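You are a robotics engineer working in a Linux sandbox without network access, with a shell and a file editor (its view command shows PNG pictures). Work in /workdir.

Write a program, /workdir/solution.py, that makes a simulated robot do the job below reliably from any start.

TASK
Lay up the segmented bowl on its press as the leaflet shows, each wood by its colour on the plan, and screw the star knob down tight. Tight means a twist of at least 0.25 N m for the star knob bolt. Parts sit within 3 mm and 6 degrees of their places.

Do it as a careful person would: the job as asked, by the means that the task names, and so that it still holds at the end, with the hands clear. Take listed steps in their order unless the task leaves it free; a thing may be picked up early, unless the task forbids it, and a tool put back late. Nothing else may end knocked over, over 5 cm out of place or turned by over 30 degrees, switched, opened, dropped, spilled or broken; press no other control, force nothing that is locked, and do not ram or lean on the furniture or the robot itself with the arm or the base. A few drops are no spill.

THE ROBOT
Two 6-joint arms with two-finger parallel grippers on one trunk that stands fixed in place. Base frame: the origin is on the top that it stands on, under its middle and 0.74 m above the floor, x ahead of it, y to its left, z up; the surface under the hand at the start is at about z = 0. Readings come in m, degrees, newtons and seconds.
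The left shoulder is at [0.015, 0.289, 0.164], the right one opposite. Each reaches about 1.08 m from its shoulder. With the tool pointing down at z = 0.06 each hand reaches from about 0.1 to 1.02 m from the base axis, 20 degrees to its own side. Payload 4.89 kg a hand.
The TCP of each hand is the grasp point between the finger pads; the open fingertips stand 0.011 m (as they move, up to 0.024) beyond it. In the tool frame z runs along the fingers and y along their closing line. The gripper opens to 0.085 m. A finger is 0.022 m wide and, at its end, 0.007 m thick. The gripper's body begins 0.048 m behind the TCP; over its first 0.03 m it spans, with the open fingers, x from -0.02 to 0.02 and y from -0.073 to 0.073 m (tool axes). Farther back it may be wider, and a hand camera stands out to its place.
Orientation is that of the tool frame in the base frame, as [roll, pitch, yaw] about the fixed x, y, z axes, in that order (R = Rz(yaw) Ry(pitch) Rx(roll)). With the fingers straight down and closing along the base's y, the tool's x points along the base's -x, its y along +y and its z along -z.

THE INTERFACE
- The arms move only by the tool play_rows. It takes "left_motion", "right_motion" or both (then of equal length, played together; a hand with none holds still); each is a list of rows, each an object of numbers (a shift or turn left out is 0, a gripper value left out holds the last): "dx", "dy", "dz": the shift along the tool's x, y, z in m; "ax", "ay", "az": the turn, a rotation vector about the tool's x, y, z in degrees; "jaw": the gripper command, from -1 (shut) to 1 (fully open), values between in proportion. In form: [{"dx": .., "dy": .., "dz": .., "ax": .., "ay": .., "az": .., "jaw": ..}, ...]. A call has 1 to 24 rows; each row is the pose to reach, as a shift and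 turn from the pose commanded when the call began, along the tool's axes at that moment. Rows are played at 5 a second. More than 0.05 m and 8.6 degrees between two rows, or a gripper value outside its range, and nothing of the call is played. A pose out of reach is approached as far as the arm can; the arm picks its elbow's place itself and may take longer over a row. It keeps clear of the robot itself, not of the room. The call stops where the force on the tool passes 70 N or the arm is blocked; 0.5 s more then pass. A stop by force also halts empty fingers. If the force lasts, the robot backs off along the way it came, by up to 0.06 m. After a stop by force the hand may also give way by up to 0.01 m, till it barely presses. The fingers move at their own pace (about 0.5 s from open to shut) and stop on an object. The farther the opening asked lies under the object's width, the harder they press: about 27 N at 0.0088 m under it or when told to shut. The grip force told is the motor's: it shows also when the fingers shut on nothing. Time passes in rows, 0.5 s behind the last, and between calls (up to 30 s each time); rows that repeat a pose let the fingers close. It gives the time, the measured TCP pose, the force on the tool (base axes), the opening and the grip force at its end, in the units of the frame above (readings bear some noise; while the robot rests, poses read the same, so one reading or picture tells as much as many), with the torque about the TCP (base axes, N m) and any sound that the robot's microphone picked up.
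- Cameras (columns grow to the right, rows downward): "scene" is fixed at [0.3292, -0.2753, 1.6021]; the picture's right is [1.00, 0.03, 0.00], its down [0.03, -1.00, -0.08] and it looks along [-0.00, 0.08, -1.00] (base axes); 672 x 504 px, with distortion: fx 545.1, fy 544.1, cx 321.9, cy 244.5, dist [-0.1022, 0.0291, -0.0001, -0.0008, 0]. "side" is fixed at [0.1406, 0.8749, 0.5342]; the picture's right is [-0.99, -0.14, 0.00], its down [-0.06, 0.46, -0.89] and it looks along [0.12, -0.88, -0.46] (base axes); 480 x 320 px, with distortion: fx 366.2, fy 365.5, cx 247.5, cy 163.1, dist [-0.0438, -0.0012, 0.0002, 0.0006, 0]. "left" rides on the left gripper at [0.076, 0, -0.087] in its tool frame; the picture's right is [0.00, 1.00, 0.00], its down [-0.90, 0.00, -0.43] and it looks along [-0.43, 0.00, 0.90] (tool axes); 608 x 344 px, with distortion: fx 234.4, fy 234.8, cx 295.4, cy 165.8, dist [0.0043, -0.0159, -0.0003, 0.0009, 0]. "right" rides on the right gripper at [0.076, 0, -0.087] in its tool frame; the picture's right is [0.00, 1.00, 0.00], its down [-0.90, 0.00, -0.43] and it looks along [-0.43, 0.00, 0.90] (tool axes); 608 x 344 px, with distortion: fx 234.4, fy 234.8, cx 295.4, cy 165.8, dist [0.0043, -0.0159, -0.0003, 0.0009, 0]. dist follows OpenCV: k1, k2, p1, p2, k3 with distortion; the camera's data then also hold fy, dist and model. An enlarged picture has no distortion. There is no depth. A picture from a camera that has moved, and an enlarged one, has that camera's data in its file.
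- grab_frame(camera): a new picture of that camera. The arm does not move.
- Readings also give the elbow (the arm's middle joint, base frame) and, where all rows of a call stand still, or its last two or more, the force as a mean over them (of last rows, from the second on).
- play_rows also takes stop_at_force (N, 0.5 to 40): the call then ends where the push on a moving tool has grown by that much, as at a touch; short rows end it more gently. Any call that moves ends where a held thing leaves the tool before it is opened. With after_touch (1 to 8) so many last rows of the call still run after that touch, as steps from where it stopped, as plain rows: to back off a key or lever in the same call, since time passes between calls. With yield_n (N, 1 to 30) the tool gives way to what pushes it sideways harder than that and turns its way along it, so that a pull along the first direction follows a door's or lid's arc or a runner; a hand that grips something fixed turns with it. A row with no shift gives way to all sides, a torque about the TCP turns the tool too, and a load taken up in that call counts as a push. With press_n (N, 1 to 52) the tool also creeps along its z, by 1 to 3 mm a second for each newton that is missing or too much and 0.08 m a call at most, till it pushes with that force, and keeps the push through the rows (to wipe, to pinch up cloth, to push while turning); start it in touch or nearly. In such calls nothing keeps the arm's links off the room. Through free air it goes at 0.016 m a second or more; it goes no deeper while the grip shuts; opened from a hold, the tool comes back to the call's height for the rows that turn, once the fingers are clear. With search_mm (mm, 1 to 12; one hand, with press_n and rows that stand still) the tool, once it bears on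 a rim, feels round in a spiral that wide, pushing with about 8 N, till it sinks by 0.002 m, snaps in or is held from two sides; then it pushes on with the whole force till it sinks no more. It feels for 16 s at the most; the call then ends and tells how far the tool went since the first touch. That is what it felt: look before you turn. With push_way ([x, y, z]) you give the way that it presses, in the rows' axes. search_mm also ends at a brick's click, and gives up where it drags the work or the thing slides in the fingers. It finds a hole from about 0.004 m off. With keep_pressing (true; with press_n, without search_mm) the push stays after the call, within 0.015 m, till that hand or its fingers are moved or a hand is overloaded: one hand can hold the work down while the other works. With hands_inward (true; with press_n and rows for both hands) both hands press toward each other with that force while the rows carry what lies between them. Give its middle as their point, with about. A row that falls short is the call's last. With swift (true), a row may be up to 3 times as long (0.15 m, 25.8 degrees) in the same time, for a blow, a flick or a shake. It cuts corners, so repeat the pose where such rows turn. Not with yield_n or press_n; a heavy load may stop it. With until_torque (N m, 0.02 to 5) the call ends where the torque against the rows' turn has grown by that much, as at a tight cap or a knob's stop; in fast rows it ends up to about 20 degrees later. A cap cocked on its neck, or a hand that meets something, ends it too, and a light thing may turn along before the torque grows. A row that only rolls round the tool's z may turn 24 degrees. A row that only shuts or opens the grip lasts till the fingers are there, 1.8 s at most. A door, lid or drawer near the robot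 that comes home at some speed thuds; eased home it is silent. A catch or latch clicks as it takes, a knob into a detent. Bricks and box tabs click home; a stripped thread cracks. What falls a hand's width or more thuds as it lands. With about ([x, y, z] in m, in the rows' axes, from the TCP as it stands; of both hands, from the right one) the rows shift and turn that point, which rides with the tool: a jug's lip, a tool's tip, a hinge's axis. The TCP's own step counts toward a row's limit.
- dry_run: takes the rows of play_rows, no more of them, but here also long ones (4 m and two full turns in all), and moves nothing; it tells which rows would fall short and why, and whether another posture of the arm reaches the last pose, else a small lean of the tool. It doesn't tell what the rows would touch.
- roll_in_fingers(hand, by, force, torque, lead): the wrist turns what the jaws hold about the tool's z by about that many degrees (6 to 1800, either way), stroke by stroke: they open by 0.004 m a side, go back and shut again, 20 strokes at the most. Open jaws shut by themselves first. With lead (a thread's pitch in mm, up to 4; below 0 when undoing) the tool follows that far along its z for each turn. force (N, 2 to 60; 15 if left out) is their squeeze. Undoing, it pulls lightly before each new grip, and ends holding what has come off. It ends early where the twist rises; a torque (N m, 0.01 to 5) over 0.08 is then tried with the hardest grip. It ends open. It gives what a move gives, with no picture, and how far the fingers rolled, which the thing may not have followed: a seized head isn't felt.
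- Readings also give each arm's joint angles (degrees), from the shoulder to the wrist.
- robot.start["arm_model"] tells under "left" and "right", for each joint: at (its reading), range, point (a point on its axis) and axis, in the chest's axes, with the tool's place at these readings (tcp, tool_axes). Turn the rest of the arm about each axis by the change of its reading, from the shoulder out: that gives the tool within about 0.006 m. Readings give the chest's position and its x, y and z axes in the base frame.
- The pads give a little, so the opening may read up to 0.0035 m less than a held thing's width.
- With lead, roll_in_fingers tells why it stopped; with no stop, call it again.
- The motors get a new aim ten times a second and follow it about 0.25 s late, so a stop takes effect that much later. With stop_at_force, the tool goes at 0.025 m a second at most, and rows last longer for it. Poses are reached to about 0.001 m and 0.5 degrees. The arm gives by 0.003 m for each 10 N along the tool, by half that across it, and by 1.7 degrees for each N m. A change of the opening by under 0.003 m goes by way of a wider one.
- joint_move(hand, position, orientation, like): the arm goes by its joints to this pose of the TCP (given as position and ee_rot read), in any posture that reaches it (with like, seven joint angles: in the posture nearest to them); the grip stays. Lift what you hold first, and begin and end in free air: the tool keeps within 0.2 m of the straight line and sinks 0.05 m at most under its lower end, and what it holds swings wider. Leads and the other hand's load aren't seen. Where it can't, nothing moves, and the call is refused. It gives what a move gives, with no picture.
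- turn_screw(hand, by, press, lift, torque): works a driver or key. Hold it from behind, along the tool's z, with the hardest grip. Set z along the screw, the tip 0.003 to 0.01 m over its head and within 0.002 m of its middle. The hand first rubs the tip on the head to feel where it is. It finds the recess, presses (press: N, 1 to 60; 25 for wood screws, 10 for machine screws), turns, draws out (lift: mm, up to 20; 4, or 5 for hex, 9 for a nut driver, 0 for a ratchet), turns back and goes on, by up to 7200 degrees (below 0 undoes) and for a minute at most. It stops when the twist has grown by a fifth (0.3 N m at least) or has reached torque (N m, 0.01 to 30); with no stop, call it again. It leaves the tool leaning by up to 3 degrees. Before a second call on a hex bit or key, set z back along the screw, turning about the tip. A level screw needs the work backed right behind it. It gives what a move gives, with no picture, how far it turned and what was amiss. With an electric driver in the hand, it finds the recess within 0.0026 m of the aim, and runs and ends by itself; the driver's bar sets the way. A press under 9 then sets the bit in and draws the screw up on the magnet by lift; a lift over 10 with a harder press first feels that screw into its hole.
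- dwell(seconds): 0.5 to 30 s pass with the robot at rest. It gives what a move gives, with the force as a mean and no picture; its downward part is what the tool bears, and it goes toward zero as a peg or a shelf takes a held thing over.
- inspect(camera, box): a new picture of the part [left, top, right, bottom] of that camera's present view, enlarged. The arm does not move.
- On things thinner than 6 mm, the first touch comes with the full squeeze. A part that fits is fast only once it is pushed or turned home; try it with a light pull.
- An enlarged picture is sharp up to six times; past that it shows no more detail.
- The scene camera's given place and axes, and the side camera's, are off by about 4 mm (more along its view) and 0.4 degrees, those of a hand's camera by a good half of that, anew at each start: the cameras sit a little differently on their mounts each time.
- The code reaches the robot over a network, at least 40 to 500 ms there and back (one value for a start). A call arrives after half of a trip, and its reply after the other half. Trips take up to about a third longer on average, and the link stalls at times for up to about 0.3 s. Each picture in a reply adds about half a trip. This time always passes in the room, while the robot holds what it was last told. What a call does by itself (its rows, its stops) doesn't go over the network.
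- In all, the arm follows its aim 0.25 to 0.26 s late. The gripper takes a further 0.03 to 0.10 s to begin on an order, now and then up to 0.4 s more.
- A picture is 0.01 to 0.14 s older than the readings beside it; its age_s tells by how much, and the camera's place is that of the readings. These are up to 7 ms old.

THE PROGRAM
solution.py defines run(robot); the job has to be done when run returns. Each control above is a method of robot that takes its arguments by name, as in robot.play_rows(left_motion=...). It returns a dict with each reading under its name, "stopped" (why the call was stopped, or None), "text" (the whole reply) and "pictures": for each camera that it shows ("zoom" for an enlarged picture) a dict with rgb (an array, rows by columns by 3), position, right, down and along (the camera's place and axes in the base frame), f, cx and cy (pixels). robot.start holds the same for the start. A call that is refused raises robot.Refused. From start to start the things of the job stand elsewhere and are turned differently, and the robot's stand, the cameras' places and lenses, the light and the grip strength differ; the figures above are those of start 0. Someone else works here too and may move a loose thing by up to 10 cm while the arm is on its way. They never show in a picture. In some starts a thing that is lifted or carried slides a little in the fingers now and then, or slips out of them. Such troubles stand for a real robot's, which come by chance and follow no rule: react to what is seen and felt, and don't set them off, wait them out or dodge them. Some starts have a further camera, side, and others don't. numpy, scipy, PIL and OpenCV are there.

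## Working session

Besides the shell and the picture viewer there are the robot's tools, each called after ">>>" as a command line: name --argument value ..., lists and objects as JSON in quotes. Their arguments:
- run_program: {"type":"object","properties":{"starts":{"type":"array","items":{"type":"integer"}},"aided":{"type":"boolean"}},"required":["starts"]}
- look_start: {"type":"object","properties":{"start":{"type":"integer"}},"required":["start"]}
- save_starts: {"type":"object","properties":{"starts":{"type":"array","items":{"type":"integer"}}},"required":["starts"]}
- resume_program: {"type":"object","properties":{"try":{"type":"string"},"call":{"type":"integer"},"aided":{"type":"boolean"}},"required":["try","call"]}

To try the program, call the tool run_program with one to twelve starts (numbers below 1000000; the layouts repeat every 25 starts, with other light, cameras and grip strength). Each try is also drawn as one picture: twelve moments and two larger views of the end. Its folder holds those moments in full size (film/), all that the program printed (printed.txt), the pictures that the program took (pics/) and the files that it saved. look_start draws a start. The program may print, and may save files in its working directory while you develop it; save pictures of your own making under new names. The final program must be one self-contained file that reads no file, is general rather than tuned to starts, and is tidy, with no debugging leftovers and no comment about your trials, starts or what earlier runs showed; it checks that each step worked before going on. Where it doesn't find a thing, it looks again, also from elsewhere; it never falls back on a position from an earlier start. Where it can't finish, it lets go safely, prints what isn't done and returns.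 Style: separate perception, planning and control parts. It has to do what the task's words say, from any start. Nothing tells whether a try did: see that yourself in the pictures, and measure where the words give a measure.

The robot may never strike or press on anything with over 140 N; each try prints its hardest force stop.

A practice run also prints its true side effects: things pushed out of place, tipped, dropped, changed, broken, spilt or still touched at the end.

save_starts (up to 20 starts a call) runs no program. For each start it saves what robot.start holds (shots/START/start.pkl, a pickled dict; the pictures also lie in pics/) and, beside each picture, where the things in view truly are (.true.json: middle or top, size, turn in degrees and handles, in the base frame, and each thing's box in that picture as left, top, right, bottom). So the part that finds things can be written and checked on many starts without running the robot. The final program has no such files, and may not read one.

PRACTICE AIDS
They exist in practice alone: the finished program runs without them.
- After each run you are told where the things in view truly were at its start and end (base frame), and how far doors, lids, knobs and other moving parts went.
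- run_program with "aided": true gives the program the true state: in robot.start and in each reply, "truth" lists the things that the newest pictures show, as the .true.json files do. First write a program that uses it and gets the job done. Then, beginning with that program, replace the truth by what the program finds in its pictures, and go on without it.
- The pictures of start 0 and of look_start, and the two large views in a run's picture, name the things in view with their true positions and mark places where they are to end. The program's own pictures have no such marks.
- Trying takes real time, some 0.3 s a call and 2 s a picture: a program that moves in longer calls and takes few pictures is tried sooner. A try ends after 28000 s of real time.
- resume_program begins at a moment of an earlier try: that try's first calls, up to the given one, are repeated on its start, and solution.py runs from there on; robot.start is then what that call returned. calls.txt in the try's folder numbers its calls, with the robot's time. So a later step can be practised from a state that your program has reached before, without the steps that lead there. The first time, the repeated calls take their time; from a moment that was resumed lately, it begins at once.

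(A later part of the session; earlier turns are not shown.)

```bash
cd /workdir; cat src/00_geometry.py src/10_models.py
```

```text
"""Lay up the segmented bowl on its press and screw the star knob down tight.

The order is the leaflet's: short cream, short brown, long red and long cream segments, each
at a field of its colour on the plan, then rim ring, pressure plate, washer and bolt.

The file has six parts: geometry, models, perception, planning, control and the job.
Lengths are in millimetres, angles in degrees and poses are 4 x 4 matrices; only the class
Link speaks to the robot, in the robot's units.
"""

import contextlib
import itertools
import math
from dataclasses import dataclass, field, replace
from functools import cached_property

import cv2
import numpy as np
from scipy.optimize import least_squares
from scipy.spatial.transform import Rotation


class Trouble(Exception):
    """A step did not work; the caller looks again and retries, or gives up."""


# ======================================================================================
# Geometry
# ======================================================================================

UP = np.array([0.0, 0.0, 1.0])


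def unit(vectors):
    vectors = np.asarray(vectors, float)
    return vectors / np.maximum(np.linalg.norm(vectors, axis=-1, keepdims=True), 1e-12)


def length(vectors):
    return np.linalg.norm(vectors, axis=-1)


def first_item(items):
    return items[0]


def heading(degrees):
    """Level unit vectors that point the given ways."""
    angle = np.radians(degrees)
    return np.stack([np.cos(angle), np.sin(angle), np.zeros_like(angle)], -1)


def bearing(vector):
    return math.degrees(math.atan2(vector[1], vector[0]))


def frame(position, rotation=np.eye(3)):
    pose = np.eye(4)
    pose[:3, :3], pose[:3, 3] = rotation, position
    return pose


def shift(x=0.0, y=0.0, z=0.0):
    return frame((x, y, z))


def turn(axis, degrees):
    cos, sin = math.cos(math.radians(degrees)), math.sin(math.radians(degrees))
    i, j = {"x": (1, 2), "y": (2, 0), "z": (0, 1)}[axis]
    pose = np.eye(4)
    pose[i, i], pose[i, j], pose[j, i], pose[j, j] = cos, -sin, sin, cos
    return pose


def flat(x, y, z=0.0, yaw=0.0):
    return shift(x, y, z) @ turn("z", yaw)


def inverse(pose):
    return frame(-pose[:3, :3].T @ pose[:3, 3], pose[:3, :3].T)


def carry(pose, points):
    return np.asarray(points, float) @ pose[:3, :3].T + pose[:3, 3]


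def to_twist(pose):
    """A pose as six numbers: its shift and its rotation vector."""
    return np.r_[pose[:3, 3], np.degrees(Rotation.from_matrix(pose[:3, :3]).as_rotvec())]


def from_twist(twist):
    return frame(twist[:3], cv2.Rodrigues(np.radians(np.asarray(twist[3:], float)))[0])


def apart(first, second):
    """How far two poses lie apart, and by what angle."""
    cos = (np.sum(first[:3, :3] * second[:3, :3]) - 1) / 2
    return length(first[:3, 3] - second[:3, 3]), math.degrees(math.acos(np.clip(cos, -1, 1)))


def lean(pose):
    """The angle between a pose's z axis and the vertical."""
    return math.degrees(math.acos(np.clip(pose[2, 2], -1, 1)))


def facing(direction):
    """A rotation whose z axis points along a direction."""
    z_axis = unit(direction)
    x_axis = unit(np.cross((0, 1, 0) if abs(z_axis[1]) < 0.9 else (1, 0, 0), z_axis))
    return np.c_[x_axis, np.cross(z_axis, x_axis), z_axis]


def spun_like(pose, other):
    """A pose, turned about its own z axis until it is most like another."""
    rest = pose[:3, :3].T @ other[:3, :3]
    return pose @ turn("z", bearing((rest[0, 0] + rest[1, 1], rest[1, 0] - rest[0, 1])))


def straight(start, end, step, swing):
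    """Poses along the straight way from start (left out) to end."""
    twist = to_twist(inverse(start) @ end)
    count = max(1, math.ceil(length(twist[:3]) / step), math.ceil(length(twist[3:]) / swing))
    return [start @ from_twist(twist * k / count) for k in range(1, count + 1)]


def spaced(start, end, count):
    return np.linspace(np.asarray(start, float), np.asarray(end, float), count)


DOWN = turn("y", 180)


class Solid:
    """A convex prism, a cylinder or a tube that stands along the z axis of its pose."""

    def __init__(self, bottom, top, radius=0.0, bore=0.0, outline=None, pose=np.eye(4)):
        self.bottom, self.top, self.radius, self.bore = bottom, top, radius, bore
        self.pose, self.back = pose, inverse(pose)
        self.outline = None if outline is None else np.asarray(outline, float)
        rim = radius * heading(np.arange(0, 360, 15))[:, :2] if outline is None else self.outline
        sides = np.roll(rim, -1, 0) - rim
        self.normals = unit(np.c_[sides[:, 1], -sides[:, 0]])
        self.offsets = np.sum(self.normals * rim, 1)
        self.corners = carry(pose, [(x, y, z) for z in (bottom, top) for x, y in rim])

    def distance(self, points):
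        """The signed distance from its surface."""
        local = carry(self.back, points)
        if self.outline is None:
            radial = np.hypot(local[..., 0], local[..., 1])
            across = radial - self.radius
            if self.bore:
                across = np.maximum(across, self.bore - radial)
        else:
            across = np.max(local[..., :2] @ self.normals.T - self.offsets, -1)
        along = np.maximum(self.bottom - local[..., 2], local[..., 2] - self.top)
        outside = np.hypot(np.maximum(across, 0), np.maximum(along, 0))
        return outside + np.minimum(np.maximum(across, along), 0)


def box(x_range, y_range, z_range, pose=np.eye(4)):
    (x0, x1), (y0, y1) = x_range, y_range
    return Solid(*z_range, outline=[(x0, y0), (x1, y0), (x1, y1), (x0, y1)], pose=pose)


# ======================================================================================
# Models: the parts, the fixtures and the hand
# ======================================================================================

PLAN_HEIGHT, DISC_HEIGHT, PRESS_RADIUS = 18.0, 32.0, 126.0
INNER_FIELDS, OUTER_FIELDS, HALF_FIELD = (77.0, 99.0), (102.0, 119.5), 20.16
SEGMENT_HEIGHT, DOWEL_HEIGHT, DOWEL_RADIUS = 22.0, 9.0, 3.0
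SHORT_RADIUS, LONG_RADIUS = 58.0, 70.0
RING_HEIGHT, RING_BORE, RING_RADIUS, RING_HOLES = 12.0, 63.5, 93.0, 78.0
SPIGOT_HEIGHT, PLATE_TOP, RECESS_FLOOR, BOSS_TOP = 6.5, 15.5, 32.5, 36.5
WASHER_HEIGHT = 12.7
SHAFT_LENGTH, COLLAR_HEIGHT, KNOB_TOP, KNOB_RADIUS = 104.0, 8.0, 26.0, 26.3
THREAD_PITCH, THREAD_TRAVEL = 1.5, 8.0
FULL_OPENING = 85.0


def circle(centre, radius, count, start=0.0, end=360.0):
    """Points of a level circle, each with its tangent."""
    angles = start + (np.arange(count) + 0.5) / count * (end - start)
    return np.c_[np.asarray(centre, float) + radius * heading(angles), heading(angles + 90)]


def line(start, end, spacing=3.0):
    """Points of a straight edge, each with its tangent."""
    start, end = np.asarray(start, float), np.asarray(end, float)
    count = max(2, round(length(end - start) / spacing))
    points = spaced(start, end, count + 2)[1:-1]
    return np.c_[points, np.tile(unit(end - start), (count, 1))]


def fingertip(opening):
    """How far the fingertips stand beyond the TCP."""
    return np.interp(opening, [0, 28, 45, 60, 85], [24.0, 23.7, 21.9, 19.0, 10.6])


def hand_balls(opening):
    """The gripper with its camera as rows of (x, y, z, radius) in the tool frame; fingers first."""
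    tip, half = fingertip(opening), opening / 2
    finger = [(x, half + 3.5, tip - 3.5, 3.5) for x in (-7.5, 0, 7.5)]
    finger += [(x, half + 6.5, tip - back, 6.5) for x in (-5, 5) for back in (11, 20, 29)]
    finger += [(x, half + 13, tip - 40, 10) for x in (-5, 5)] + [(x, half + 22, tip - 52, 11) for x in (-9, 9)]
    finger += [(x, half / 2 + 37, tip / 2 - 70, 13) for x in (-6, 6)] + [(0, half / 4 + 42, -80, 19)]
    finger += [(x, 12 + (half + 2) * share, tip * share - 62 + 22 * share, 8) for x in (-12, 0, 12) for share in (0.2, 0.55)]
    body = [(0, 0, -100, 40), (0, 0, -130, 40), (83, 0, -97, 23), (55, 0, -112, 20), (-47, 0, -98, 17)]
    return np.array([(x, side * y, z, radius) for side in (-1, 1) for x, y, z, radius in finger] + body)


@dataclass(eq=False)
class Grip:
    """A way to hold a part. An exact grip lines the part up well enough to fit it."""
    tool: np.ndarray
    width: float
    cost: float
    exact: bool


def grips_round(axes, width, depths, cost=0.0, exact=lambda angle: False, angles=range(0, 360, 15)):
    """Grips that close along the y axis of axes and come from all round it, at angle 0 from +z."""
    return [Grip(axes @ turn("y", angle) @ DOWN @ turn("z", flip) @ shift(z=depth - fingertip(width)),
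                 width, cost + 0.3 * rank, exact(angle))
            for angle in angles for flip in (0, 180) for rank, depth in enumerate(depths)]


@dataclass(eq=False)
class Shape:
    """What is known of a kind of thing, in its own frame.

    edges holds points with tangents; rods holds (x, y, bottom, top, radius) of upright round
    pieces, whose outline depends on the view. rests are poses in which it lies on the table, the
    most useful first; in that one it looks the same again after a turn by period. A reversible thing is
    the same upside down. Its heart is the middle of its bulk. least_support is the share of its
    edges that a picture has to bear out.
    """
    name: str
    colour: str
    solids: list
    edges: np.ndarray = field(default_factory=lambda: np.zeros((0, 6)))
    rods: list = field(default_factory=list)
    grips: list = field(default_factory=list)
    rests: list = field(default_factory=lambda: [np.eye(4)])
    period: float = 360.0
    reversible: bool = False
    heart: tuple = None
    least_support: float = 0.68

    def __post_init__(self):
        self.corners = np.vstack([solid.corners for solid in self.solids])
        self.centre = (self.corners.min(0) + self.corners.max(0)) / 2
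        self.heart = self.centre if self.heart is None else np.asarray(self.heart, float)
        self.reach = length(self.corners - self.centre).max()
        axes = [spaced((x, y, bottom), (x, y, top), 12) for x, y, bottom, top, _ in self.rods]
        self.skin = np.vstack([self.corners, self.edges[::2, :3], *axes])

    def distance(self, points):
        return np.min([solid.distance(points) for solid in self.solids], 0)

    @cached_property
    def surface(self):
        """Points spread evenly over it, and their normals."""
        points = np.random.default_rng(0).uniform(self.corners.min(0) - 1, self.corners.max(0) + 1, (40000, 3))
        points = points[np.abs(self.distance(points)) < 0.6][:260]
        slopes = [self.distance(points + step) - self.distance(points - step) for step in 0.1 * np.eye(3)]
        return points, unit(np.transpose(slopes))


@dataclass(eq=False)
class Thing:
    shape: Shape
    pose: np.ndarray

    @property
    def centre(self):
        return carry(self.pose, self.shape.centre)

    @property
    def corners(self):
        return carry(self.pose, self.shape.corners)

    def distance(self, points):
        return self.shape.distance(carry(inverse(self.pose), points))

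    @property
    def at_ease(self):
        """Whether it lies on the table in its usual way."""
        rest = self.shape.rests[0]
        return abs(lean(self.pose) - lean(rest)) < 6 and abs(self.pose[2, 3] - rest[2, 3]) < 5

    def sits_at(self, seat):
        """Whether it is in its place; the bolt may still stand on its thread."""
        x, y, z = self.pose[:3, 3] - seat[:3, 3]
        angle = lean(self.pose) if self.shape in TURNED_PARTS else apart(self.pose, seat)[1]
        return math.hypot(x, y, max(0.0, z - THREAD_TRAVEL) if self.shape is BOLT else z) < 2.8 and angle < 4

    def tidied(self):
        """The same thing, described with its z axis upward and its y axis level where its symmetry allows."""
        pose = self.pose
        if self.shape.reversible and lean(pose) > 90:
            pose = pose @ shift(z=2 * self.shape.centre[2]) @ turn("y", 180)
        if self.shape in TURNED_PARTS and lean(pose) > 3:
            pose = pose @ turn("z", bearing(-pose[2, :2]))
        return Thing(self.shape, pose)


def resting(solids, downward):
    """The pose in which solids lie on the table with a direction of their own pointing down."""
    pose = frame((0, 0, 0), facing(-np.asarray(downward, float)).T)
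    return shift(z=-min(carry(pose, solid.corners)[:, 2].min() for solid in solids)) @ pose


def pinches(grip, solid):
    """Whether the fingers of a grip, shut or open, would come against a solid."""
    balls = np.vstack([hand_balls(grip.width + more) for more in (0, 6, 12)])
    return np.min(solid.distance(carry(grip.tool, balls[:, :3])) - balls[:, 3]) < 2


def segment_shape(name, colour, outer, inner, width, hole, dowels):
    top, half = SEGMENT_HEIGHT, width / 2
    outline = [(-inner / 2, -half), (inner / 2, -half), (outer / 2, half), (-outer / 2, half)]
    solids = [Solid(0, top, outline=outline)]
    solids += [Solid(top, top + DOWEL_HEIGHT, DOWEL_RADIUS, pose=shift(x, y)) for x, y in dowels]
    edges = []
    for first, second in zip(outline, outline[1:] + outline[:1]):
        edges += [line((*first, z), (*second, z)) for z in (0, top)] + [line((*first, 0), (*first, top))]
    edges += [circle((side * hole[0], hole[1], z), hole[2], 14) for side in (-1, 1) for z in (0, top)]
    edges += [circle((x, y, top + DOWEL_HEIGHT - 1), DOWEL_RADIUS - 0.3, 12) for x, y in dowels]
    rods = [(x, y, top + 1, top + DOWEL_HEIGHT - 2, DOWEL_RADIUS) for x, y in dowels]
    grips = grips_round(shift(z=top / 2), width, (6, 2, -2), exact=lambda angle: angle == 0)
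    # The ends are only held at their outer edges; on their slopes the pads would slide off.
    grips += grips_round(flat(0, half - 5, top / 2, 90), outer, (6, 2), cost=2.0, angles=range(-60, 241, 15))
    by_faces = grips_round(shift(0, -6, top / 2) @ turn("x", 90), top, (8, 4, 0), 1.0,
                           angles=(-64, -49, -30, 0, 30, 49, 64))
    grips += [grip for grip in by_faces if not any(pinches(grip, dowel) for dowel in solids[1:])]
    ends = [(side * width, (inner - outer) / 2, 0) for side in (-1, 1)]
    on_dowels = [(0, -DOWEL_HEIGHT, y + half - 2) for _, y in dowels[:1]]
    rests = [np.eye(4)] + [resting(solids, way) for way in (*ends, (0, -1, 0), (0, 1, 0), *on_dowels)]
    return Shape(name, colour, solids, np.vstack(edges), rods, grips, rests, reversible=not dowels)


def round_grips(width, tip_height, radius=0.0, angles=(0,), cost=0.0):
    """Grips from above on a round part, through its middle or on its band at a radius."""
    return [grip for yaw in range(0, 360 if radius else 180, 15)
            for grip in grips_round(turn("z", yaw) @ shift(0, radius, tip_height), width, (0,), cost,
                                    lambda angle: True, angles)]


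def ring_shape():
    holes = RING_HOLES * heading(np.arange(0, 360, 90)) + RING_HEIGHT * UP
    solids = [Solid(0, RING_HEIGHT - 1, RING_RADIUS, RING_BORE), Solid(0, RING_HEIGHT, RING_RADIUS - 1, RING_BORE + 1)]
    edges = [circle((0, 0, RING_HEIGHT), RING_BORE + 1, 60), circle((0, 0, RING_HEIGHT - 1), RING_RADIUS, 90)]
    edges += [circle(hole, 3.55, 20) for hole in holes]
    grips = round_grips(RING_RADIUS - RING_BORE, 2.5, (RING_RADIUS + RING_BORE) / 2)
    return Shape("rim ring", "brown", solids, np.vstack(edges), grips=grips, period=90, reversible=True,
                 least_support=0.58)


def plate_shape():
    solids = [Solid(SPIGOT_HEIGHT, PLATE_TOP - 1, 84.2), Solid(0, PLATE_TOP, 62, 6), Solid(0, BOSS_TOP - 1, 25, 17),
              Solid(0, BOSS_TOP, 24, 18), Solid(0, RECESS_FLOOR, 25, 7.3)]
    edges = [circle((0, 0, PLATE_TOP - 1), 84.2, 90), circle((0, 0, BOSS_TOP - 1), 25, 40),
             circle((0, 0, BOSS_TOP), 17.8, 40), circle((0, 0, RECESS_FLOOR - 1.5), 5.73, 20)]
    grips = round_grips(50, PLATE_TOP + 3) + round_grips(50, PLATE_TOP + 5, angles=(-15, 15), cost=1.0)
    grips += round_grips(50, PLATE_TOP + 7.5, angles=(-30, 30), cost=2.0)
    return Shape("pressure plate", "tan", solids, np.vstack(edges), grips=grips, period=0, least_support=0.6)


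def washer_shape():
    solids = [Solid(1, WASHER_HEIGHT - 1, 16, 6.3), Solid(0, WASHER_HEIGHT, 15, 7.3)]
    edges = [circle((0, 0, z), radius, count)
             for face, bevel in ((0, 1), (WASHER_HEIGHT, WASHER_HEIGHT - 1))
             for z, radius, count in ((face, 15, 48), (bevel, 16, 48), (face, 7.3, 24), (bevel, 6.3, 24))]
    above_boss = BOSS_TOP - RECESS_FLOOR + 1
    grips = round_grips(32, above_boss) + round_grips(32, above_boss + 2.8, angles=(-15, 15), cost=2.5)
    for yaw in range(0, 180, 30):
        grips += grips_round(flat(0, 0, WASHER_HEIGHT / 2, yaw), 32, (2, -2), 2.0, angles=(-45, -30, -15, 15, 30, 45))
    return Shape("washer", "grey", solids, np.vstack(edges), [(0, 0, 1, WASHER_HEIGHT - 1, 16)], grips, period=0,
                 reversible=True)


def bolt_shape():
    solids = [Solid(-SHAFT_LENGTH, 0, 4.6), Solid(0, COLLAR_HEIGHT, 11.5), Solid(COLLAR_HEIGHT, KNOB_TOP, 21.5),
              Solid(COLLAR_HEIGHT + 3, KNOB_TOP - 3, KNOB_RADIUS - 1)]
    edges = [circle((0, 0, -SHAFT_LENGTH), 4, 16), circle((0, 0, 0), 11.5, 24)]
    edges += [circle((0, 0, z), 21.5, 36) for z in (COLLAR_HEIGHT, KNOB_TOP)]
    rods = [(0, 0, -SHAFT_LENGTH + 2, -2, 4.6), (0, 0, 1, COLLAR_HEIGHT - 1, 11.5)]
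    grips = grips_round(shift(z=(COLLAR_HEIGHT + KNOB_TOP) / 2), 2 * KNOB_RADIUS, (12, 7))
    for grip in grips:
        shaft = -grip.tool[2, :3]
        grip.exact = shaft[0] > 0.2 and shaft[2] > 0.2
        grip.cost += 5 * max(0.0, shaft[0] - 0.72)
    for below in (18, 35, 52, 70):
        grips += grips_round(shift(z=-below), 9.5, (6, 3), 1.5 + below / 30,
                             angles=(*range(60, 121, 15), *range(240, 301, 15)))
    grips = [Grip(turn("z", roll) @ grip.tool, grip.width, grip.cost + 0.02 * abs(roll), grip.exact)
             for grip in grips for roll in (0, -20, 20, -35, 35)]
    lying = shift(z=21.8) @ turn("y", 80.5)
    return Shape("star knob bolt", "grey", solids, np.vstack(edges), rods, grips, [lying], heart=(0, 0, 15), least_support=0.54)


def leaflet_shape():
    """A sloping sheet on a stand; its frame lies in the middle of its lower edge."""
    slope = turn("y", 29)
    return Shape("leaflet", "mixed", [box((0, 6), (-212, 212), (0, 306), slope), box((60, 190), (-212, 212), (0, 100))],
                 heart=(60, 0, 105))


SHORT_DOWELS = [(-12.68, 5.75), (12.68, 5.75)]
SHORT_CREAM = segment_shape("short cream segment", "cream", 58.85, 35.5, 28, (8.45, -4.67, 3.35), SHORT_DOWELS)
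SHORT_BROWN = segment_shape("short brown segment", "brown", 58.85, 35.5, 28, (8.45, -4.67, 3.35), SHORT_DOWELS)
LONG_RED = segment_shape("long red segment", "red", 69.3, 44.5, 30, (12.68, -6.25, 3.5), [(0, 8)])
LONG_CREAM = segment_shape("long cream segment", "cream", 69.3, 44.5, 30, (12.68, -6.25, 3.5), [])
SEGMENTS = (SHORT_CREAM, SHORT_BROWN, LONG_RED, LONG_CREAM)
RING, PLATE, WASHER, BOLT, LEAFLET = ring_shape(), plate_shape(), washer_shape(), bolt_shape(), leaflet_shape()
TURNED_PARTS = (PLATE, WASHER, BOLT)
PRESS = Shape("press", "mixed", [Solid(0, PLAN_HEIGHT, PRESS_RADIUS, 5), Solid(PLAN_HEIGHT, DISC_HEIGHT, 68, 5),
                               Solid(DISC_HEIGHT, DISC_HEIGHT + DOWEL_HEIGHT, 57, 51)], period=0)
DISC = Shape("base disc", "orange", PRESS.solids[1:2])
HOLDER = Shape("bolt holder", "tan", [Solid(0, 40, 38), Solid(40, 70, 32), Solid(70, 90, 24), Solid(90, 111, 18)], period=0)
MAST = Shape("mast", "grey", [Solid(0, 32, 52), Solid(0, 120, 28), box((-130, 74), (-27, 27), (82, 113)),
                               Solid(0, 650, 22, pose=shift(z=110) @ turn("y", -14)),
                               box((-260, -70), (-100, 100), (700, 900))])
ARM_BASE = Shape("arm base", "grey", [Solid(0, 100, 75), Solid(100, 230, 60)])
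# The press stands in the middle of the bench, and the room is given in a level frame at the press.
BENCH = np.array([(-430.0, -645.0), (450.0, 645.0)])
ROOM = Shape("wall and next benches", "grey", [
    box((455, 600), (-1600, 1600), (0, 1500)),
    *(box(x_range, sorted((side * near, side * 1600)), (0, height)) for side in (-1, 1)
      for x_range, near, height in (((-450, 460), 830, 130), ((150, 460), 700, 310)))])

CAMERA_MOUNT = frame((75.8, 0.1, -87.0), (turn("y", -25.5) @ turn("z", 90))[:3, :3])
```

```bash
cd /workdir; cat src/31_space.py src/32_transfer.py
```

```text
ARM_MARGIN, TRAVEL_MARGIN = 13.0, 24.0
# the robot itself keeps about this far from the other arm, from the bases and from its own upper arm
KEEP_OUT = np.array([12.0, 29.0, 28.0])
PARKED = np.array([-160.0, 15.0, 65.0, 80.0, 90.0, 0.0])


def as_balls(limbs, names):
    """Some limbs as centres (poses x balls x 3) and radii."""
    chosen = [limbs[name] for name in names]
    return (np.concatenate([centres for centres, _ in chosen], 1),
            np.concatenate([np.full(centres.shape[1], radius) for centres, radius in chosen]))


def arm_balls(chain, joints, opening):
    """A whole arm as rows of (x, y, z, radius)."""
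    limbs, hand = chain.limbs(joints), hand_balls(opening)
    centres, radii = as_balls(limbs, limbs)
    return np.vstack([np.c_[centres[0], radii], np.c_[carry(chain.tools(joints)[0], hand[:, :3]), hand[:, 3]]])


def between_balls(centres, radii, others, other_radii):
    """For each pose, the least room between two sets of balls."""
    squares = (np.sum(centres**2, -1)[:, :, None] + np.sum(others**2, -1)[:, None]
               - 2 * centres @ others.swapaxes(1, 2))
    return np.min(np.sqrt(np.maximum(squares, 0)) - radii[:, None] - other_radii, (1, 2))


def room_to_things(centres, radii, things, horizon=40.0):
    """For each pose, the least room between balls and things, up to the horizon."""
    room = np.full(len(centres), horizon)
    lowest = centres[..., 2] - radii
    for thing in things:
        poses, balls = np.nonzero(lowest < thing.corners[:, 2].max() + horizon)
        points = centres[poses, balls]
        near = length(points - thing.centre) < thing.shape.reach + radii[balls] + horizon
        if near.any():
            np.minimum.at(room, poses[near], thing.distance(points[near]) - radii[balls[near]])
    return room


@dataclass
class Space:
    """The room that one arm has, with its fingers at an opening and perhaps a load between them."""
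    chain: Chain
    things: list
    other_arm: np.ndarray
    opening: float
    load: np.ndarray = field(default_factory=lambda: np.zeros((0, 3)))

    def room(self, joints):
        """For each row of joint angles, the least room anywhere; far below zero where out of reach."""
        joints = np.atleast_2d(joints)
        room = np.full(len(joints), -99.0)
        valid = ~np.isnan(joints[:, 0])
        if valid.any():
            room[valid] = self._room(joints[valid])
        return room

    def _room(self, joints):
        tools, limbs = self.chain.tools(joints), self.chain.limbs(joints)
        balls = np.vstack([hand_balls(self.opening), np.c_[self.load, np.full(len(self.load), 2.0)]])
        hand = balls[:, :3] @ tools[:, :3, :3].swapaxes(1, 2) + tools[:, None, :3, 3]
        shoulder, shoulder_radii = as_balls(limbs, ("shoulder",))
        arm, arm_radii = as_balls(limbs, ("upper arm", "elbow", "forearm", "wrist 1", "wrist 2", "wrist 3"))
        centres, radii = np.concatenate([hand, arm], 1), np.r_[balls[:, 3], arm_radii + ARM_MARGIN]
        bases = [thing for thing in self.things if thing.shape is ARM_BASE]
        rest = [thing for thing in self.things if thing.shape is not ARM_BASE]
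        wrist, wrist_radii = as_balls(limbs, ("wrist 2", "wrist 3"))
        front, front_radii = np.concatenate([hand, wrist], 1), np.r_[balls[:, 3], wrist_radii]
        robot = np.c_[np.minimum(between_balls(centres, radii, self.other_arm[None, :, :3], self.other_arm[:, 3]),
                                 between_balls(hand, balls[:, 3], *as_balls(limbs, ("forearm",)))),
                      room_to_things(front, front_radii, bases, 70.0),
                      between_balls(front, front_radii, *as_balls(limbs, ("shoulder", "upper arm")))]
        # Those limits are only roughly known, so a pose just within them counts as tight, not as barred.
        spare = (robot - KEEP_OUT).min(1)
        spare = np.maximum(2 * spare, 2 + 0.2 * spare)
        table = np.min(centres[..., 2] - radii, 1)
        # The shoulder only turns on the spot, so any room at all is enough for it.
        turning = 8 * room_to_things(shoulder, shoulder_radii - 8, rest)
        return np.min([room_to_things(centres, radii, rest), turning, spare, table + 1], 0)

    def room_along(self, tools):
        return self.room(self.chain.joints(tools))

    def sweep(self, way, step=12.0):
        """Joint angles at short steps along a way through joint space."""
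        pieces = [way[:1]]
        for start, end in zip(way, way[1:]):
            span = np.abs(end - start) @ np.radians([800, 800, 550, 350, 300, 150])
            pieces.append(spaced(start, end, 2 + int(span / step))[1:])
        return np.vstack(pieces)

    def _is_free(self, way, ends, margin):
        """Whether a way keeps a margin, which may shrink towards its two ends."""
        for step in (80.0, 14.0):
            joints = self.sweep(way, step)
            places = self.chain.tools(joints)[:, :3, 3]
            needed = np.min([room - 2 + 0.2 * length(places - place) for place, room in ends], 0)
            if np.any(self.room(joints) < np.minimum(needed, margin)):
                return False
        return True

    def _raised(self, tool, height, sideways=(0, 0)):
        return self.chain.joints(shift(*sideways, max(0.0, height - tool[2, 3])) @ tool)[0]

    def _ways(self, start, goal, detours):
        """Ways to try: straight, then ever higher, then by random detours."""
        first, last = self.chain.tools([start, goal])
        yield [start, goal]
        for height in (130, 165, 200, 250, 320, 400):
            yield [start, self._raised(first, height), self._raised(last, height), goal]
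        chance = np.random.default_rng(0)
        for attempt in range(detours):
            ends = [self._raised(tool, chance.uniform(120, 400), chance.normal(0, 50, 2)) for tool in (first, last)]
            middle = (ends[0] + ends[1]) / 2 + chance.normal(0, (15, 15, 15, 0, 0, 40))
            middle[3] += middle[1] + middle[2] - (ends[0] + ends[1])[1:3].sum() / 2
            yield [start, ends[0], *[np.clip(middle, JOINT_LOW, JOINT_HIGH)] * (attempt % 2), ends[1], goal]

    def route(self, start, goal, margins=(TRAVEL_MARGIN, TRAVEL_MARGIN / 2, 5.0), detours=500):
        """A free way between two sets of joint angles, or None. The way back is the same one."""
        order = 1 if start[0] <= goal[0] else -1
        stations = [start, goal][::order]
        ends = list(zip(self.chain.tools(stations)[:, :3, 3], self.room(stations)))
        for margin in margins:
            for way in map(np.array, self._ways(*stations, detours)):
                if not np.isnan(way).any() and self._is_free(way, ends, margin):
                    return way[::order]
        return None


HOVER, LEAST_ROOM, EASY = 70.0, 1.0, 10.0


@dataclass(eq=False)
class Transfer:
    """A thing, the grip and arm that take it, the gap beside each open finger, and where it goes."""
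    side: str
    thing: Thing
    grip: Grip
    gap: float
    cost: float
    target: np.ndarray = None

    @property
    def opening(self):
        return min(FULL_OPENING, self.grip.width + 2 * self.gap)


def waiting_height(shape):
    """How far above its seat a part waits before it goes down."""
    return SHAFT_LENGTH + 20 if shape is BOLT else 45.0


def tightness(room):
    return 8 / (np.maximum(room, 0) + 0.5)


def by_cost(option):
    return option.cost


class Planner:
    """Chooses arms, grips and places. The arm that does not work is taken to be parked."""

    def __init__(self, world, chains):
        self.world, self.chains = world, chains
        self.failed = []

    def space(self, side, opening, without=None, held=None, other_arm=None):
        """The room of an arm; held is the pose in the tool frame of the thing left out."""
        if other_arm is None:
            other_arm = arm_balls(next(chain for name, chain in self.chains.items() if name != side), PARKED, FULL_OPENING)
        load = np.zeros((0, 3)) if held is None else carry(held, without.shape.skin)
        return Space(self.chains[side], self.world.things(without), other_arm, opening, load)

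    def way_in(self, side, tools, opening, without):
        """The least room for the open hand on its way along the tool to each pose."""
        space, room = self.space(side, opening, without), np.full(len(tools), 40.0)
        for back in (0, 12, 28, 48, HOVER):
            alive = room > 0
            room[alive] = np.minimum(room[alive], space.room_along(tools[alive] @ shift(z=-back)))
        return room

    def holds(self, side, thing, grips):
        """The grips with which an arm can take a thing as it lies."""
        options = []
        for width in {grip.width for grip in grips}:
            chosen = [grip for grip in grips if grip.width == width and (thing.pose @ grip.tool)[2, 2] < -0.4]
            tools = np.reshape([thing.pose @ grip.tool for grip in chosen], (-1, 4, 4))
            shut = self.space(side, width, thing).room_along(tools)
            gaps = np.array([6.0, 4.5, 3.0])
            rooms = np.array([np.minimum(shut, self.way_in(side, tools, width + 2 * gap, thing)) for gap in gaps])
            costs = tightness(rooms) + tightness(gaps)[:, None]
            for index, (grip, tool) in enumerate(zip(chosen, tools)):
                best = np.argmin(costs[:, index])
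                if rooms[best, index] > LEAST_ROOM:
                    tries = sum(name == side and max(apart(tool, other)) < 12 for name, other in self.failed)
                    cost = costs[best, index] + grip.cost + 0.02 * lean(tool @ DOWN) + 6 * tries
                    options.append(Transfer(side, thing, grip, gaps[best], cost))
        return options

    def deliveries(self, hold, targets):
        """A hold completed by each of the targets at which the arm can set the thing down."""
        side, thing, grip = hold.side, hold.thing, hold.grip
        targets = np.array([target for target in targets if (target @ grip.tool)[2, 2] < -0.15]).reshape(-1, 4, 4)
        tools, chain = targets @ grip.tool, self.chains[side]
        room = self.way_in(side, tools, grip.width + 8, thing)
        loaded = self.space(side, grip.width, thing, inverse(grip.tool))
        alive = room > LEAST_ROOM
        room[alive] = np.minimum(room[alive], loaded.room_along(shift(z=waiting_height(thing.shape)) @ tools[alive]))
        joints, start = chain.joints(tools), chain.joints(thing.pose @ grip.tool)
        slack = np.min(np.minimum(joints - JOINT_LOW, JOINT_HIGH - joints), 1)
        costs = hold.cost + tightness(room) + tightness(slack) + 0.004 * np.abs(joints - start).sum(1)
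        return [Transfer(side, thing, grip, hold.gap, cost + 0.02 * lean(tool @ DOWN), target)
                for target, tool, cost, free in zip(targets, tools, costs, room) if free > LEAST_ROOM]

    def onto_press(self, things, working):
        """The best way to take one of some things of a kind straight to a seat, or None."""
        options = []
        for side, thing in itertools.product(self.chains, things):
            holds = self.holds(side, thing, [grip for grip in thing.shape.grips if grip.exact])
            for hold in sorted(holds, key=by_cost)[:12]:
                options += self.deliveries(hold, self.world.seats(thing.shape))
        return min(options, key=lambda option: option.cost + 2.5 * (option.side != working), default=None)

    def free_places(self, thing):
        """Places on the table with room for a thing and a hand round it, the nearest first."""
        places = np.array([(x, y, 12.0) for x in range(240, 580, 30) for y in range(-510, 460, 30)])
        room = np.min([other.distance(places) for other in self.world.things(thing)], 0) - thing.shape.reach
        costs = length(places - thing.centre) + 6 * np.maximum(45 - room, 0)
        return [places[index] * (1, 1, 0) for index in np.argsort(costs) if room[index] > 8]

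    def onto_rest(self, thing, holds, rest, places):
        """For holds of a thing, the best way to each pose in which it lies in a rest at one of some places."""
        usable, best = [hold for hold in holds if (rest @ hold.grip.tool)[2, 2] < -0.4][:16], {}
        centred = shift(*-carry(rest, thing.shape.centre)[:2]) @ rest
        for rank, place in enumerate(places):
            targets = [frame(place) @ turn("z", yaw) @ centred for yaw in range(0, 360, 30)]
            for option in sorted((option for hold in usable for option in self.deliveries(hold, targets)), key=by_cost):
                best.setdefault(option.target.tobytes(), replace(option, cost=option.cost + 0.5 * rank))
        return sorted(best.values(), key=by_cost)

    def onto_table(self, thing, holds):
        """For holds of a thing, the ways to set it down on a free place, best first.

        They share the most useful rest that can be reached; failing all, the thing stays as it is turned.
        """
        places = self.free_places(thing)[:18:3]
        rests = (*thing.shape.rests, resting(thing.shape.solids, -thing.pose[2, :3]))
        return next(filter(None, (self.onto_rest(thing, holds, rest, places) for rest in rests)), [])

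    def onward(self, thing, working):
        """The best next step for a thing that lies on the table: to the press, or into a more useful rest."""
        if thing.at_ease:
            return self.onto_press([thing], working)
        better = itertools.takewhile(lambda rest: rest[2, :3] @ thing.pose[2, :3] < 0.99, thing.shape.rests)
        holds, place = self.all_holds(thing), thing.centre * (1, 1, 0)
        return next((option for rest in better for option in self.onto_rest(thing, holds, rest, [place])), None)

    def _cost_from(self, option):
        """What it would cost to go on from where an option sets a thing down."""
        thing, pose = option.thing, option.thing.pose
        thing.pose = option.target
        onward = self.onward(thing, option.side)
        thing.pose = pose
        return math.inf if onward is None else onward.cost

    def all_holds(self, thing):
        holds = [hold for side in self.chains for hold in self.holds(side, thing, thing.shape.grips)]
        return sorted(holds, key=by_cost)

    def aside(self, thing, needed):
        """The best way to move a thing to a free place: if it is needed, so that it can go on from there."""
        options, judged = self.onto_table(thing, self.all_holds(thing)), []
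        for option in options[:30] if needed else ():
            judged.append(replace(option, cost=max(option.cost, self._cost_from(option))))
            if judged[-1].cost < max(EASY, option.cost + 1):
                break
        judged = [option for option in judged if option.cost < math.inf]
        return min(judged if judged or (needed and thing.at_ease) else options, key=by_cost, default=None)

    def blockers(self, thing):
        """The parts without which a thing could be taken that now cannot."""
        loose, found = self.world.loose, []
        for other in [] if self.all_holds(thing) else self.world.near(thing, 90):
            if other in loose and other.shape in COUNTS:
                self.world.loose = [kept for kept in loose if kept is not other]
                found += [other] if self.all_holds(thing) else []
                self.world.loose = loose
        return found

    def next_transfer(self, shape, working):
        """The next step towards seating a part of a kind, and whether it ends at the seat.

        A part that has come to lie on the press goes first.
        """
        astray = [thing for thing in self.world.loose if self.world.over_press(thing.centre) and thing.shape in COUNTS]
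        if astray and astray[0].shape is not shape and (clearing := self.aside(astray[0], False)):
            return clearing, False
        things = [thing for thing in astray if thing.shape is shape]
        things = things or [thing for thing in self.world.loose if thing.shape is shape]
        if not things:
            raise Trouble(f"no {shape.name} is in sight")
        direct = self.onto_press(things, working)
        if direct is not None and direct.cost < EASY:
            return direct, True
        detour = min(filter(None, (self.aside(thing, True) for thing in things)), key=by_cost, default=None)
        if direct is not None and (detour is None or direct.cost < detour.cost + 3):
            return direct, True
        for thing in things:
            for other in [] if detour else self.blockers(thing):
                detour = detour or self.aside(other, False)
        if detour is None:
            raise Trouble(f"there is no way to take the {shape.name}")
        return detour, False

    def round_about(self, side, place, distance, tilts, other_arm=None):
        """Free tool poses at a distance from a place, from which an arm's camera sees it."""
        tools = np.array([frame(place) @ turn("z", yaw) @ turn("y", tilt) @ DOWN @ shift(z=-distance)
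                          for tilt in tilts for yaw in range(0, 360, 15)])
        return tools[self.space(side, FULL_OPENING, other_arm=other_arm).room_along(tools) > TRAVEL_MARGIN]

    def viewpoints(self, place, distance, count):
        """An arm, and tool poses from which its camera sees a place from different sides."""
        free = {side: self.round_about(side, place, distance, (0, -15, 15)) for side in self.chains}
        side = max(free, key=lambda name: len(free[name]))
        eyes, chosen = (free[side] @ CAMERA_MOUNT)[:, :3, 3], []
        while len(chosen) < min(count, len(eyes)):
            chosen.append(np.argmax(length(eyes[:, None] - eyes[chosen]).min(1, initial=1e3)))
        return side, free[side][chosen]

    def crosswise(self, side, place, way, other_arm):
        """Tool poses, easy for a parked arm to get to, from which it sees a place nearly along a line; best first."""
        tools = np.vstack([self.round_about(side, place, distance, (-15, -30, -45), other_arm)
                           for distance in (140, 190)])
        rays = (tools @ CAMERA_MOUNT)[:, :3, 3] - place
        space = self.space(side, FULL_OPENING, other_arm=other_arm)
        for tool in tools[np.argsort(-np.abs(rays @ way) / length(rays) ** 1.5)][:30]:
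            if space.route(PARKED, space.chain.joints(tool)[0], [TRAVEL_MARGIN], 40) is not None:
                yield tool
```

```bash
cd /workdir; cat src/40_control.py dev/hooks.py dev/t7.py dev/build.py dev/t6.py dev/res.py
```

```text
# ======================================================================================
# Control
# ======================================================================================

ROW_STEP, ROW_SWING, ROWS_PER_CALL = 44.0, 7.8, 21


class Link:
    """The robot's controls, with its newest readings."""

    def __init__(self, robot):
        self.robot, self.reading = robot, dict(robot.start)

    def call(self, control, **arguments):
        try:
            reply = getattr(self.robot, control)(**arguments)
        except self.robot.Refused as refusal:
            raise Trouble(f"{control} was refused: {refusal}") from None
        self.reading.update(reply)
        return reply

    def lens(self, camera):
        """A camera's whole view, as it was at the start."""
        return Picture.from_reply(self.robot.start["pictures"][camera])

    def enlarge(self, camera, corners):
        reply = self.call("inspect", camera=camera, box=[int(round(value)) for value in corners])
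        return Picture.from_reply(reply["pictures"]["zoom"])

    def tiles(self, camera, count):
        """A camera's whole view, in count by count enlarged pieces."""
        size = self.lens(camera).size
        return [self.enlarge(camera, np.r_[np.maximum(size * corner / count - 6, 0),
                                           np.minimum(size * np.add(corner, 1) / count + 6, size)])
                for corner in itertools.product(range(count), repeat=2)]


class Arm:
    """One arm with its gripper and camera. Every motion starts from the measured pose."""

    def __init__(self, link, side):
        self.link, self.side = link, side
        foot = np.add(link.reading["chest position"], link.reading["arm_model"][side]["point"][0])
        self.chain = Chain(1000 * foot)
        self.lens = link.lens(side)
        self.camera_error, self.table_tint = np.eye(4), None

    def _read(self, name):
        return np.array(self.link.reading[f"{self.side}_{name}"], float)

    @property
    def pose(self):
        rotation = Rotation.from_euler("xyz", self._read("ee_rot"), degrees=True).as_matrix()
        return frame(1000 * self._read("position"), rotation)

    @property
    def joints(self):
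        return np.delete(self._read("joint angles"), 2)

    @property
    def opening(self):
        return 1000 * float(self._read("finger_gap"))

    @property
    def holds_something(self):
        return self.opening > 4 and self._read("gripper_force") > 5

    @property
    def torque(self):
        return self._read("torque")

    @property
    def balls(self):
        return arm_balls(self.chain, self.joints, self.opening)

    def _rows(self, poses, opening=None):
        back, rows = inverse(self.pose), []
        for pose in poses:
            twist = to_twist(back @ pose) * (0.001, 0.001, 0.001, 1, 1, 1)
            rows.append(dict(zip(("dx", "dy", "dz", "ax", "ay", "az"), map(float, twist))))
            if opening is not None:
                rows[-1]["jaw"] = float(np.clip(2 * opening / FULL_OPENING - 1, -1, 1))
        return {f"{self.side}_motion": rows}

    def play(self, poses, opening=None, **options):
        """Passes through poses, a row each; returns why the robot stopped early, or None."""
        for first in range(0, len(poses), ROWS_PER_CALL):
            part = poses[first:first + ROWS_PER_CALL]
            stopped = self.link.call("play_rows", **self._rows(part, opening), **options)["stopped"]
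            if stopped:
                return stopped
            distance, angle = apart(self.pose, part[-1])
            if first + ROWS_PER_CALL < len(poses) and (distance > 6 or angle > 3):
                return "the arm fell short"
        return None

    def move(self, target, step=ROW_STEP, opening=None, **options):
        """Goes straight to a pose; returns why the robot stopped early, or None."""
        return self.play(straight(self.pose, target, step, ROW_SWING), opening, **options)

    def settle(self, target, tolerance=0.5, tries=4):
        """Works off what is left of a move; the joints creep in small steps."""
        for _ in range(tries):
            distance, angle = apart(self.pose, target)
            if distance < tolerance and angle < tolerance:
                return
            self.move(target)

    def travel(self, space, goal, opening=None):
        """Goes through free air to a set of joint angles."""
        for _ in range(3):
            way = space.route(self.joints, goal)
            if way is None:
                raise Trouble(f"the {self.side} arm finds no free way")
            poses = []
            for leg in zip(way, way[1:]):
                poses += thinned(self.chain.tools(space.sweep(np.array(leg), 4.0)))
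            stopped = self.play(poses, opening)
            if stopped and "fell short" not in stopped:
                raise Trouble(f"the {self.side} arm stopped on its way: {stopped}")
            if np.abs(self.joints - goal).max() < 4:
                return
        raise Trouble(f"the {self.side} arm did not arrive")

    def set_opening(self, opening):
        self.play([self.pose] * 3, opening)

    def close_gently(self, width):
        """Shuts the fingers step by step on something fixed, so that they do not strike it."""
        rows = [{"jaw": 2 * opening / FULL_OPENING - 1} for opening in width + np.array([6, 2, -2, -6, -10, -10.0])]
        self.link.call("play_rows", **{f"{self.side}_motion": rows})

    def roll(self, degrees, step, **options):
        """Turns the hand about the tool's z; returns why the robot stopped early, or None."""
        count = math.ceil(abs(degrees) / step)
        rows = [{"az": float(degrees * (row + 1) / count)} for row in range(count)]
        return self.link.call("play_rows", **{f"{self.side}_motion": rows}, **options)["stopped"]

    def push_down(self, newtons, **options):
        way = [float(value) for value in -self.pose[2, :3]]
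        return self.play([self.pose] * 5, press_n=newtons, push_way=way, **options)

    def look(self, points=None, border=8.0):
        """A view from the hand's camera, enlarged to the points: the picture, and the hand in it."""
        lens = self.lens.placed(self.pose @ CAMERA_MOUNT @ self.camera_error)
        picture = self.link.enlarge(self.side, (0, 0, *lens.size) if points is None else lens.frame_round(points, border))
        tool = frame(self.pose[:3, 3], (picture.pose @ inverse(CAMERA_MOUNT))[:3, :3])
        hand = hand_balls(self.opening)
        return (picture.placed(tool @ CAMERA_MOUNT @ self.camera_error, self.table_tint),
                np.c_[carry(tool, hand[:, :3]), hand[:, 3]])


def thinned(poses):
    """As few of closely spaced poses as make rows; the last comes twice, so that no corner is cut."""
    kept = [poses[0]]
    for pose, following in zip(poses[1:], poses[2:]):
        distance, angle = apart(kept[-1], following)
        if distance > ROW_STEP - 6 or angle > ROW_SWING - 0.8:
            kept.append(pose)
    moves = apart(poses[0], poses[-1]) > (0.1, 0.1) or len(kept) > 1
    return kept[1:] + [poses[-1]] * (2 if moves else 0)
import pickle, time as _time, builtins, traceback
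np.set_printoptions(suppress=True, precision=2, linewidth=200)
_log = open('log.txt', 'w')
_n = [0]
LIMIT = 2600
def print(*a, **k):
    builtins.print(*a, file=_log, flush=True)
_call = Link.call
def _logged(self, control, **a):
    _n[0] += 1
    r = _call(self, control, **a)
    if r.get('time_s', 0) > LIMIT: raise SystemError('time limit of the practice run')
    if control not in ('inspect',):
        extra = {k: v for k, v in a.items() if 'motion' not in k}
        rows = [len(v) for k, v in a.items() if 'motion' in k]
        if r.get('stopped') or control != 'play_rows' or any('sound' in k or 'hear' in k for k in r) or 'press_n' in a:
            print(f'   [{_n[0]} t={r.get("time_s")}] {control} {rows} {extra} ->', ' | '.join(l for l in r['text'].split('\n') if not l.startswith(('time_s','left_','right_','chest')) and 'joints allow' not in l)[:420].replace('the force on the tool changed by as much as was asked; the commanded pose now lies on the row\'s line, as far along as the tool got','FORCE'))
    return r
Link.call = _logged
_fits = [0]
def _record(kind, thing, out, support, views, others, **more):
    _fits[0] += 1
    print(f'   fit{_fits[0]} call{_n[0]} {thing.shape.name} sup {support:.2f} {kind} moved', to_twist(inverse(thing.pose) @ out.pose), 'at', out.pose[:3, 3])
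    ims = []
    for pic, balls in views:
        im = pic.rgb.copy()
        for t, col in ((thing, (0, 120, 255)), (out, (255, 0, 255))):
            P = carry(t.pose, outline(t, pic.eye)[:, :3])
            for u in pic.project(P[in_sight(P, pic.eye, [t, *others], balls)]):
                if abs(u).max() < 4000: cv2.circle(im, tuple(np.round(u * 8).astype(int)), 8 if t is out else 4, col, -1, cv2.LINE_AA, 3)
        ims.append(im)
    cv2.imwrite(f'fit{_fits[0]:03d}.jpg', np.vstack([cv2.resize(i, (608, i.shape[0] * 608 // i.shape[1])) for i in ims])[..., ::-1])
    pickle.dump(dict(shape=thing.shape.name, pose=thing.pose, out=out.pose, views=[((cv2.imencode('.png', p.rgb)[1], p.pose, p.focal, p.centre, p.table_tint), b) for p, b in views],
                     others=[(o.shape.name, o.pose) for o in others], **more), open(f'fit{_fits[0]:03d}.pkl', 'wb'))
_refine, _follow, _anywhere, _all = refine, follow, anywhere, []
def refine(*a):
    r = _refine(*a); _all.append(r); return r
def follow(thing, views, world, narrow, reaches, wide, axes):
    _all.clear()
    pose = _follow(thing, views, world, narrow, reaches, wide, axes)
    out, support = next((r for r in _all if r[0].pose is pose), max(_all, key=lambda r: r[1]))
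    _record(('' if len(_all) == 1 else f'SEARCHED({_all[0][1]:.2f})') + ('' if pose is not None else ' REJECTED'), thing, out, support, views, world.near(thing), spread=narrow, reaches=reaches, axes=axes)
    return pose
def anywhere(shape, place, views, world):
    _all.clear()
    thing = _anywhere(shape, place, views, world)
    out, support = max(_all, key=lambda r: r[1])
    _record('ANYWHERE' + ('' if thing else ' REJECTED'), Thing(shape, frame(place)), thing or out, support, views, world.near(out), place=place)
    return thing
_fit_plan = fit_plan
def fit_plan(plan, views, *a):
    r = _fit_plan(plan, views, *a)
    print('   plan', len(views), to_twist(r[0].pose), r[0].red_at, 'cam', to_twist(r[1]), round(r[2], 2))
    return r
def save_state(job, name):
    w = job.world
    pickle.dump(dict(cam={s: a.camera_error for s, a in job.arms.items()}, tint={s: a.table_tint for s, a in job.arms.items()}, stake=w.loose.index(job.at_stake) if job.at_stake in w.loose else None, scene=job.scene_error, plan=(w.plan.pose, w.plan.red_at), working=job.working, n=_n[0],
                     start={k: (v if k != 'pictures' else {c: {**p, 'rgb': np.asarray(p['rgb']).shape} for c, p in v.items()}) for k, v in job.link.robot.start.items() if k in ('pictures', 'arm_model', 'chest position')},
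                     load=job.load and w.loose.index(job.load), held=job.held,
                     **{k: [(t.shape.name, t.pose) for t in getattr(w, k)] for k in ('fixtures', 'loose', 'seated')}), open(name + '.pkl', 'wb'))
SHAPES = {s.name: s for s in (*COUNTS, HOLDER, LEAFLET, PRESS, UNSEEN, MAST, ROOM, ARM_BASE)}
def load_state(robot, blob):
    import base64
    d = pickle.loads(base64.b64decode(blob))
    st = d['start']
    for p in st['pictures'].values(): p['rgb'] = np.zeros(p['rgb'], np.uint8)
    class R:
        start = {**robot.start, **st}
        def __getattr__(self, k): return getattr(robot, k)
    job = Job(R()); w = job.world
    _n[0] = d['n']
    job.link.call('dwell', seconds=0.5)
    w.plan = Plan(*d['plan']); w.room = Thing(ROOM, shift(*w.plan.pose[:2, 3]))
    for s, a in job.arms.items(): a.camera_error = d['cam'][s]; a.table_tint = d.get('tint', {}).get(s)
    job.scene_error, job.working, job.ready = d['scene'], d['working'], True
    for k in ('fixtures', 'loose', 'seated'): setattr(w, k, [Thing(SHAPES[n], p) for n, p in d[k]])
    if d['held'] is not None: job.load, job.held = w.loose[d['load']], d['held']
    if d.get('stake') is not None: job.at_stake = w.loose[d['stake']]
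    return job
def _wrap(name):
    f = getattr(Job, name)
    def g(self, *a, **k):
        if self.ready:
            save_state(self, f'state{_n[0]:04d}'); print(f'-- {name} after call {_n[0]} t={self.link.reading["time_s"]} real={_time.time() - _t0:.0f} cpu={_time.process_time():.0f}')
        return f(self, *a, **k)
    setattr(Job, name, g)
_t0 = _time.time()
for _name in ('transfer_next', 'free_hand', 'tighten'): _wrap(_name)
_find_loose = World.find_loose
def _fl(self, view, balls, doubt):
    _find_loose(self, view, balls, doubt)
    print('   survey', _n[0], 'missing', [s.name for s in self.missing()], 'low', [(t.shape.name, round(getattr(t, 'score', 1), 2)) for t in self.loose if getattr(t, 'score', 1) < 0.6])
    im = view.rgb.copy()
    for o in self.loose + self.fixtures:
        cv2.drawContours(im, cv2.findContours(silhouette(view, o).astype(np.uint8), cv2.RETR_LIST, cv2.CHAIN_APPROX_NONE)[0], -1, (255, 0, 255), 1)
    cv2.imwrite(f'survey{_n[0]:04d}.jpg', im[..., ::-1])
    pickle.dump(((cv2.imencode('.png', view.rgb)[1], view.pose, view.focal, view.centre), balls), open(f'survey{_n[0]:04d}.pkl', 'wb'))
World.find_loose = _fl
_run = run
def run(robot):
    try: _run(robot)
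    except Exception:
        print(traceback.format_exc()); raise
    finally:
        print('END real', round(_time.time() - _t0), 'cpu', round(_time.process_time()))
# stress test: lets go of loads at random points of the carry
_R = [None]
_go = Job.go
def _dropping_go(self, arm, goal, opening=None):
    if _R[0] is None: _R[0] = np.random.default_rng(int(abs(self.link.robot.start['pictures']['scene']['position'][0]) * 1e6) + SEED)
    load = self.load if arm.side == self.working else None
    if load is None or getattr(load.shape, 'drops', 0) >= 1 or _R[0].random() > (0.08 if load.shape in SEGMENTS else 0.45):
        return _go(self, arm, goal, opening)
    load.shape.drops = getattr(load.shape, 'drops', 0) + 1
    joints = goal if goal.ndim == 1 else arm.chain.joints(goal)[0]
    space = self.planner.space(arm.side, arm.opening, load, self.held, self.other(arm).balls)
    way = space.route(arm.joints, joints)
    poses = []
    for leg in zip(way, way[1:]): poses += thinned(arm.chain.tools(space.sweep(np.array(leg), 4.0)))
    k = int(_R[0].integers(1, len(poses) + 1))
    if k > 3: arm.play(poses[:k - 3])
    rows = arm._rows(poses[max(0, k - 3):k] + [poses[k - 1]] * 4)
    r = next(iter(rows.values()))
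    r[-5]['jaw'] = float(min(1, 2 * (arm.opening + 10) / 85 - 1)); r[-1]['jaw'] = -1.0
    self.link.call('play_rows', **rows)
    print('DROPPED', load.shape.name, (arm.pose @ self.held)[:3, 3], k, len(poses))
    raise Trouble('test drop')
Job.go = _dropping_go
_call2 = Link.call
def _truth(self, control, **a):
    r = _call2(self, control, **a)
    if control == 'inspect' and a.get('camera') == 'scene' and r.get('truth'):
        open('truth.txt', 'a').write(f'{_n[0]} {r["truth"]}\n')
    return r
Link.call = _truth
SEED = 2
LIMIT = 3000
import glob,sys
def source(extra=None,upto='99'):
    s=''.join(open(f).read() for f in sorted(glob.glob('/workdir/src/[0-9]*.py')) if f.split('/')[-1][:2]<=upto)
    if not extra and __name__=='__main__': s=''.join(l for l in s.splitlines(True) if '#DEV' not in l)
    for e in (extra or []): s+='\n\n'+open(e).read()
    return s
if __name__=='__main__':
    open('/workdir/solution.py','w').write(source(sys.argv[1:]))
def run(robot):
    try:
        job = load_state(robot, BLOB)
        job.survey()
        job.tighten = lambda: setattr(job, 'tight', True)
        job.carry_out()
    except Exception: print(traceback.format_exc())
    print('END real', round(_time.time() - _t0), 'cpu', round(_time.process_time()))
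# python res.py RUN STATE main.py : builds a solution that resumes from a saved state
import sys,glob,base64,pickle,build
d=glob.glob(f'/workdir/runs/{sys.argv[1]}*')[0]
b=open(f'{d}/{sys.argv[2]}.pkl','rb').read()
open('/workdir/solution.py','w').write(build.source(['/workdir/dev/hooks.py',sys.argv[3]])+f'\nBLOB={base64.b64encode(b)!r}\n')
compile(open('/workdir/solution.py').read(),'s','exec')
print(d.split('/')[-1],'call',pickle.loads(b)['n'])
```

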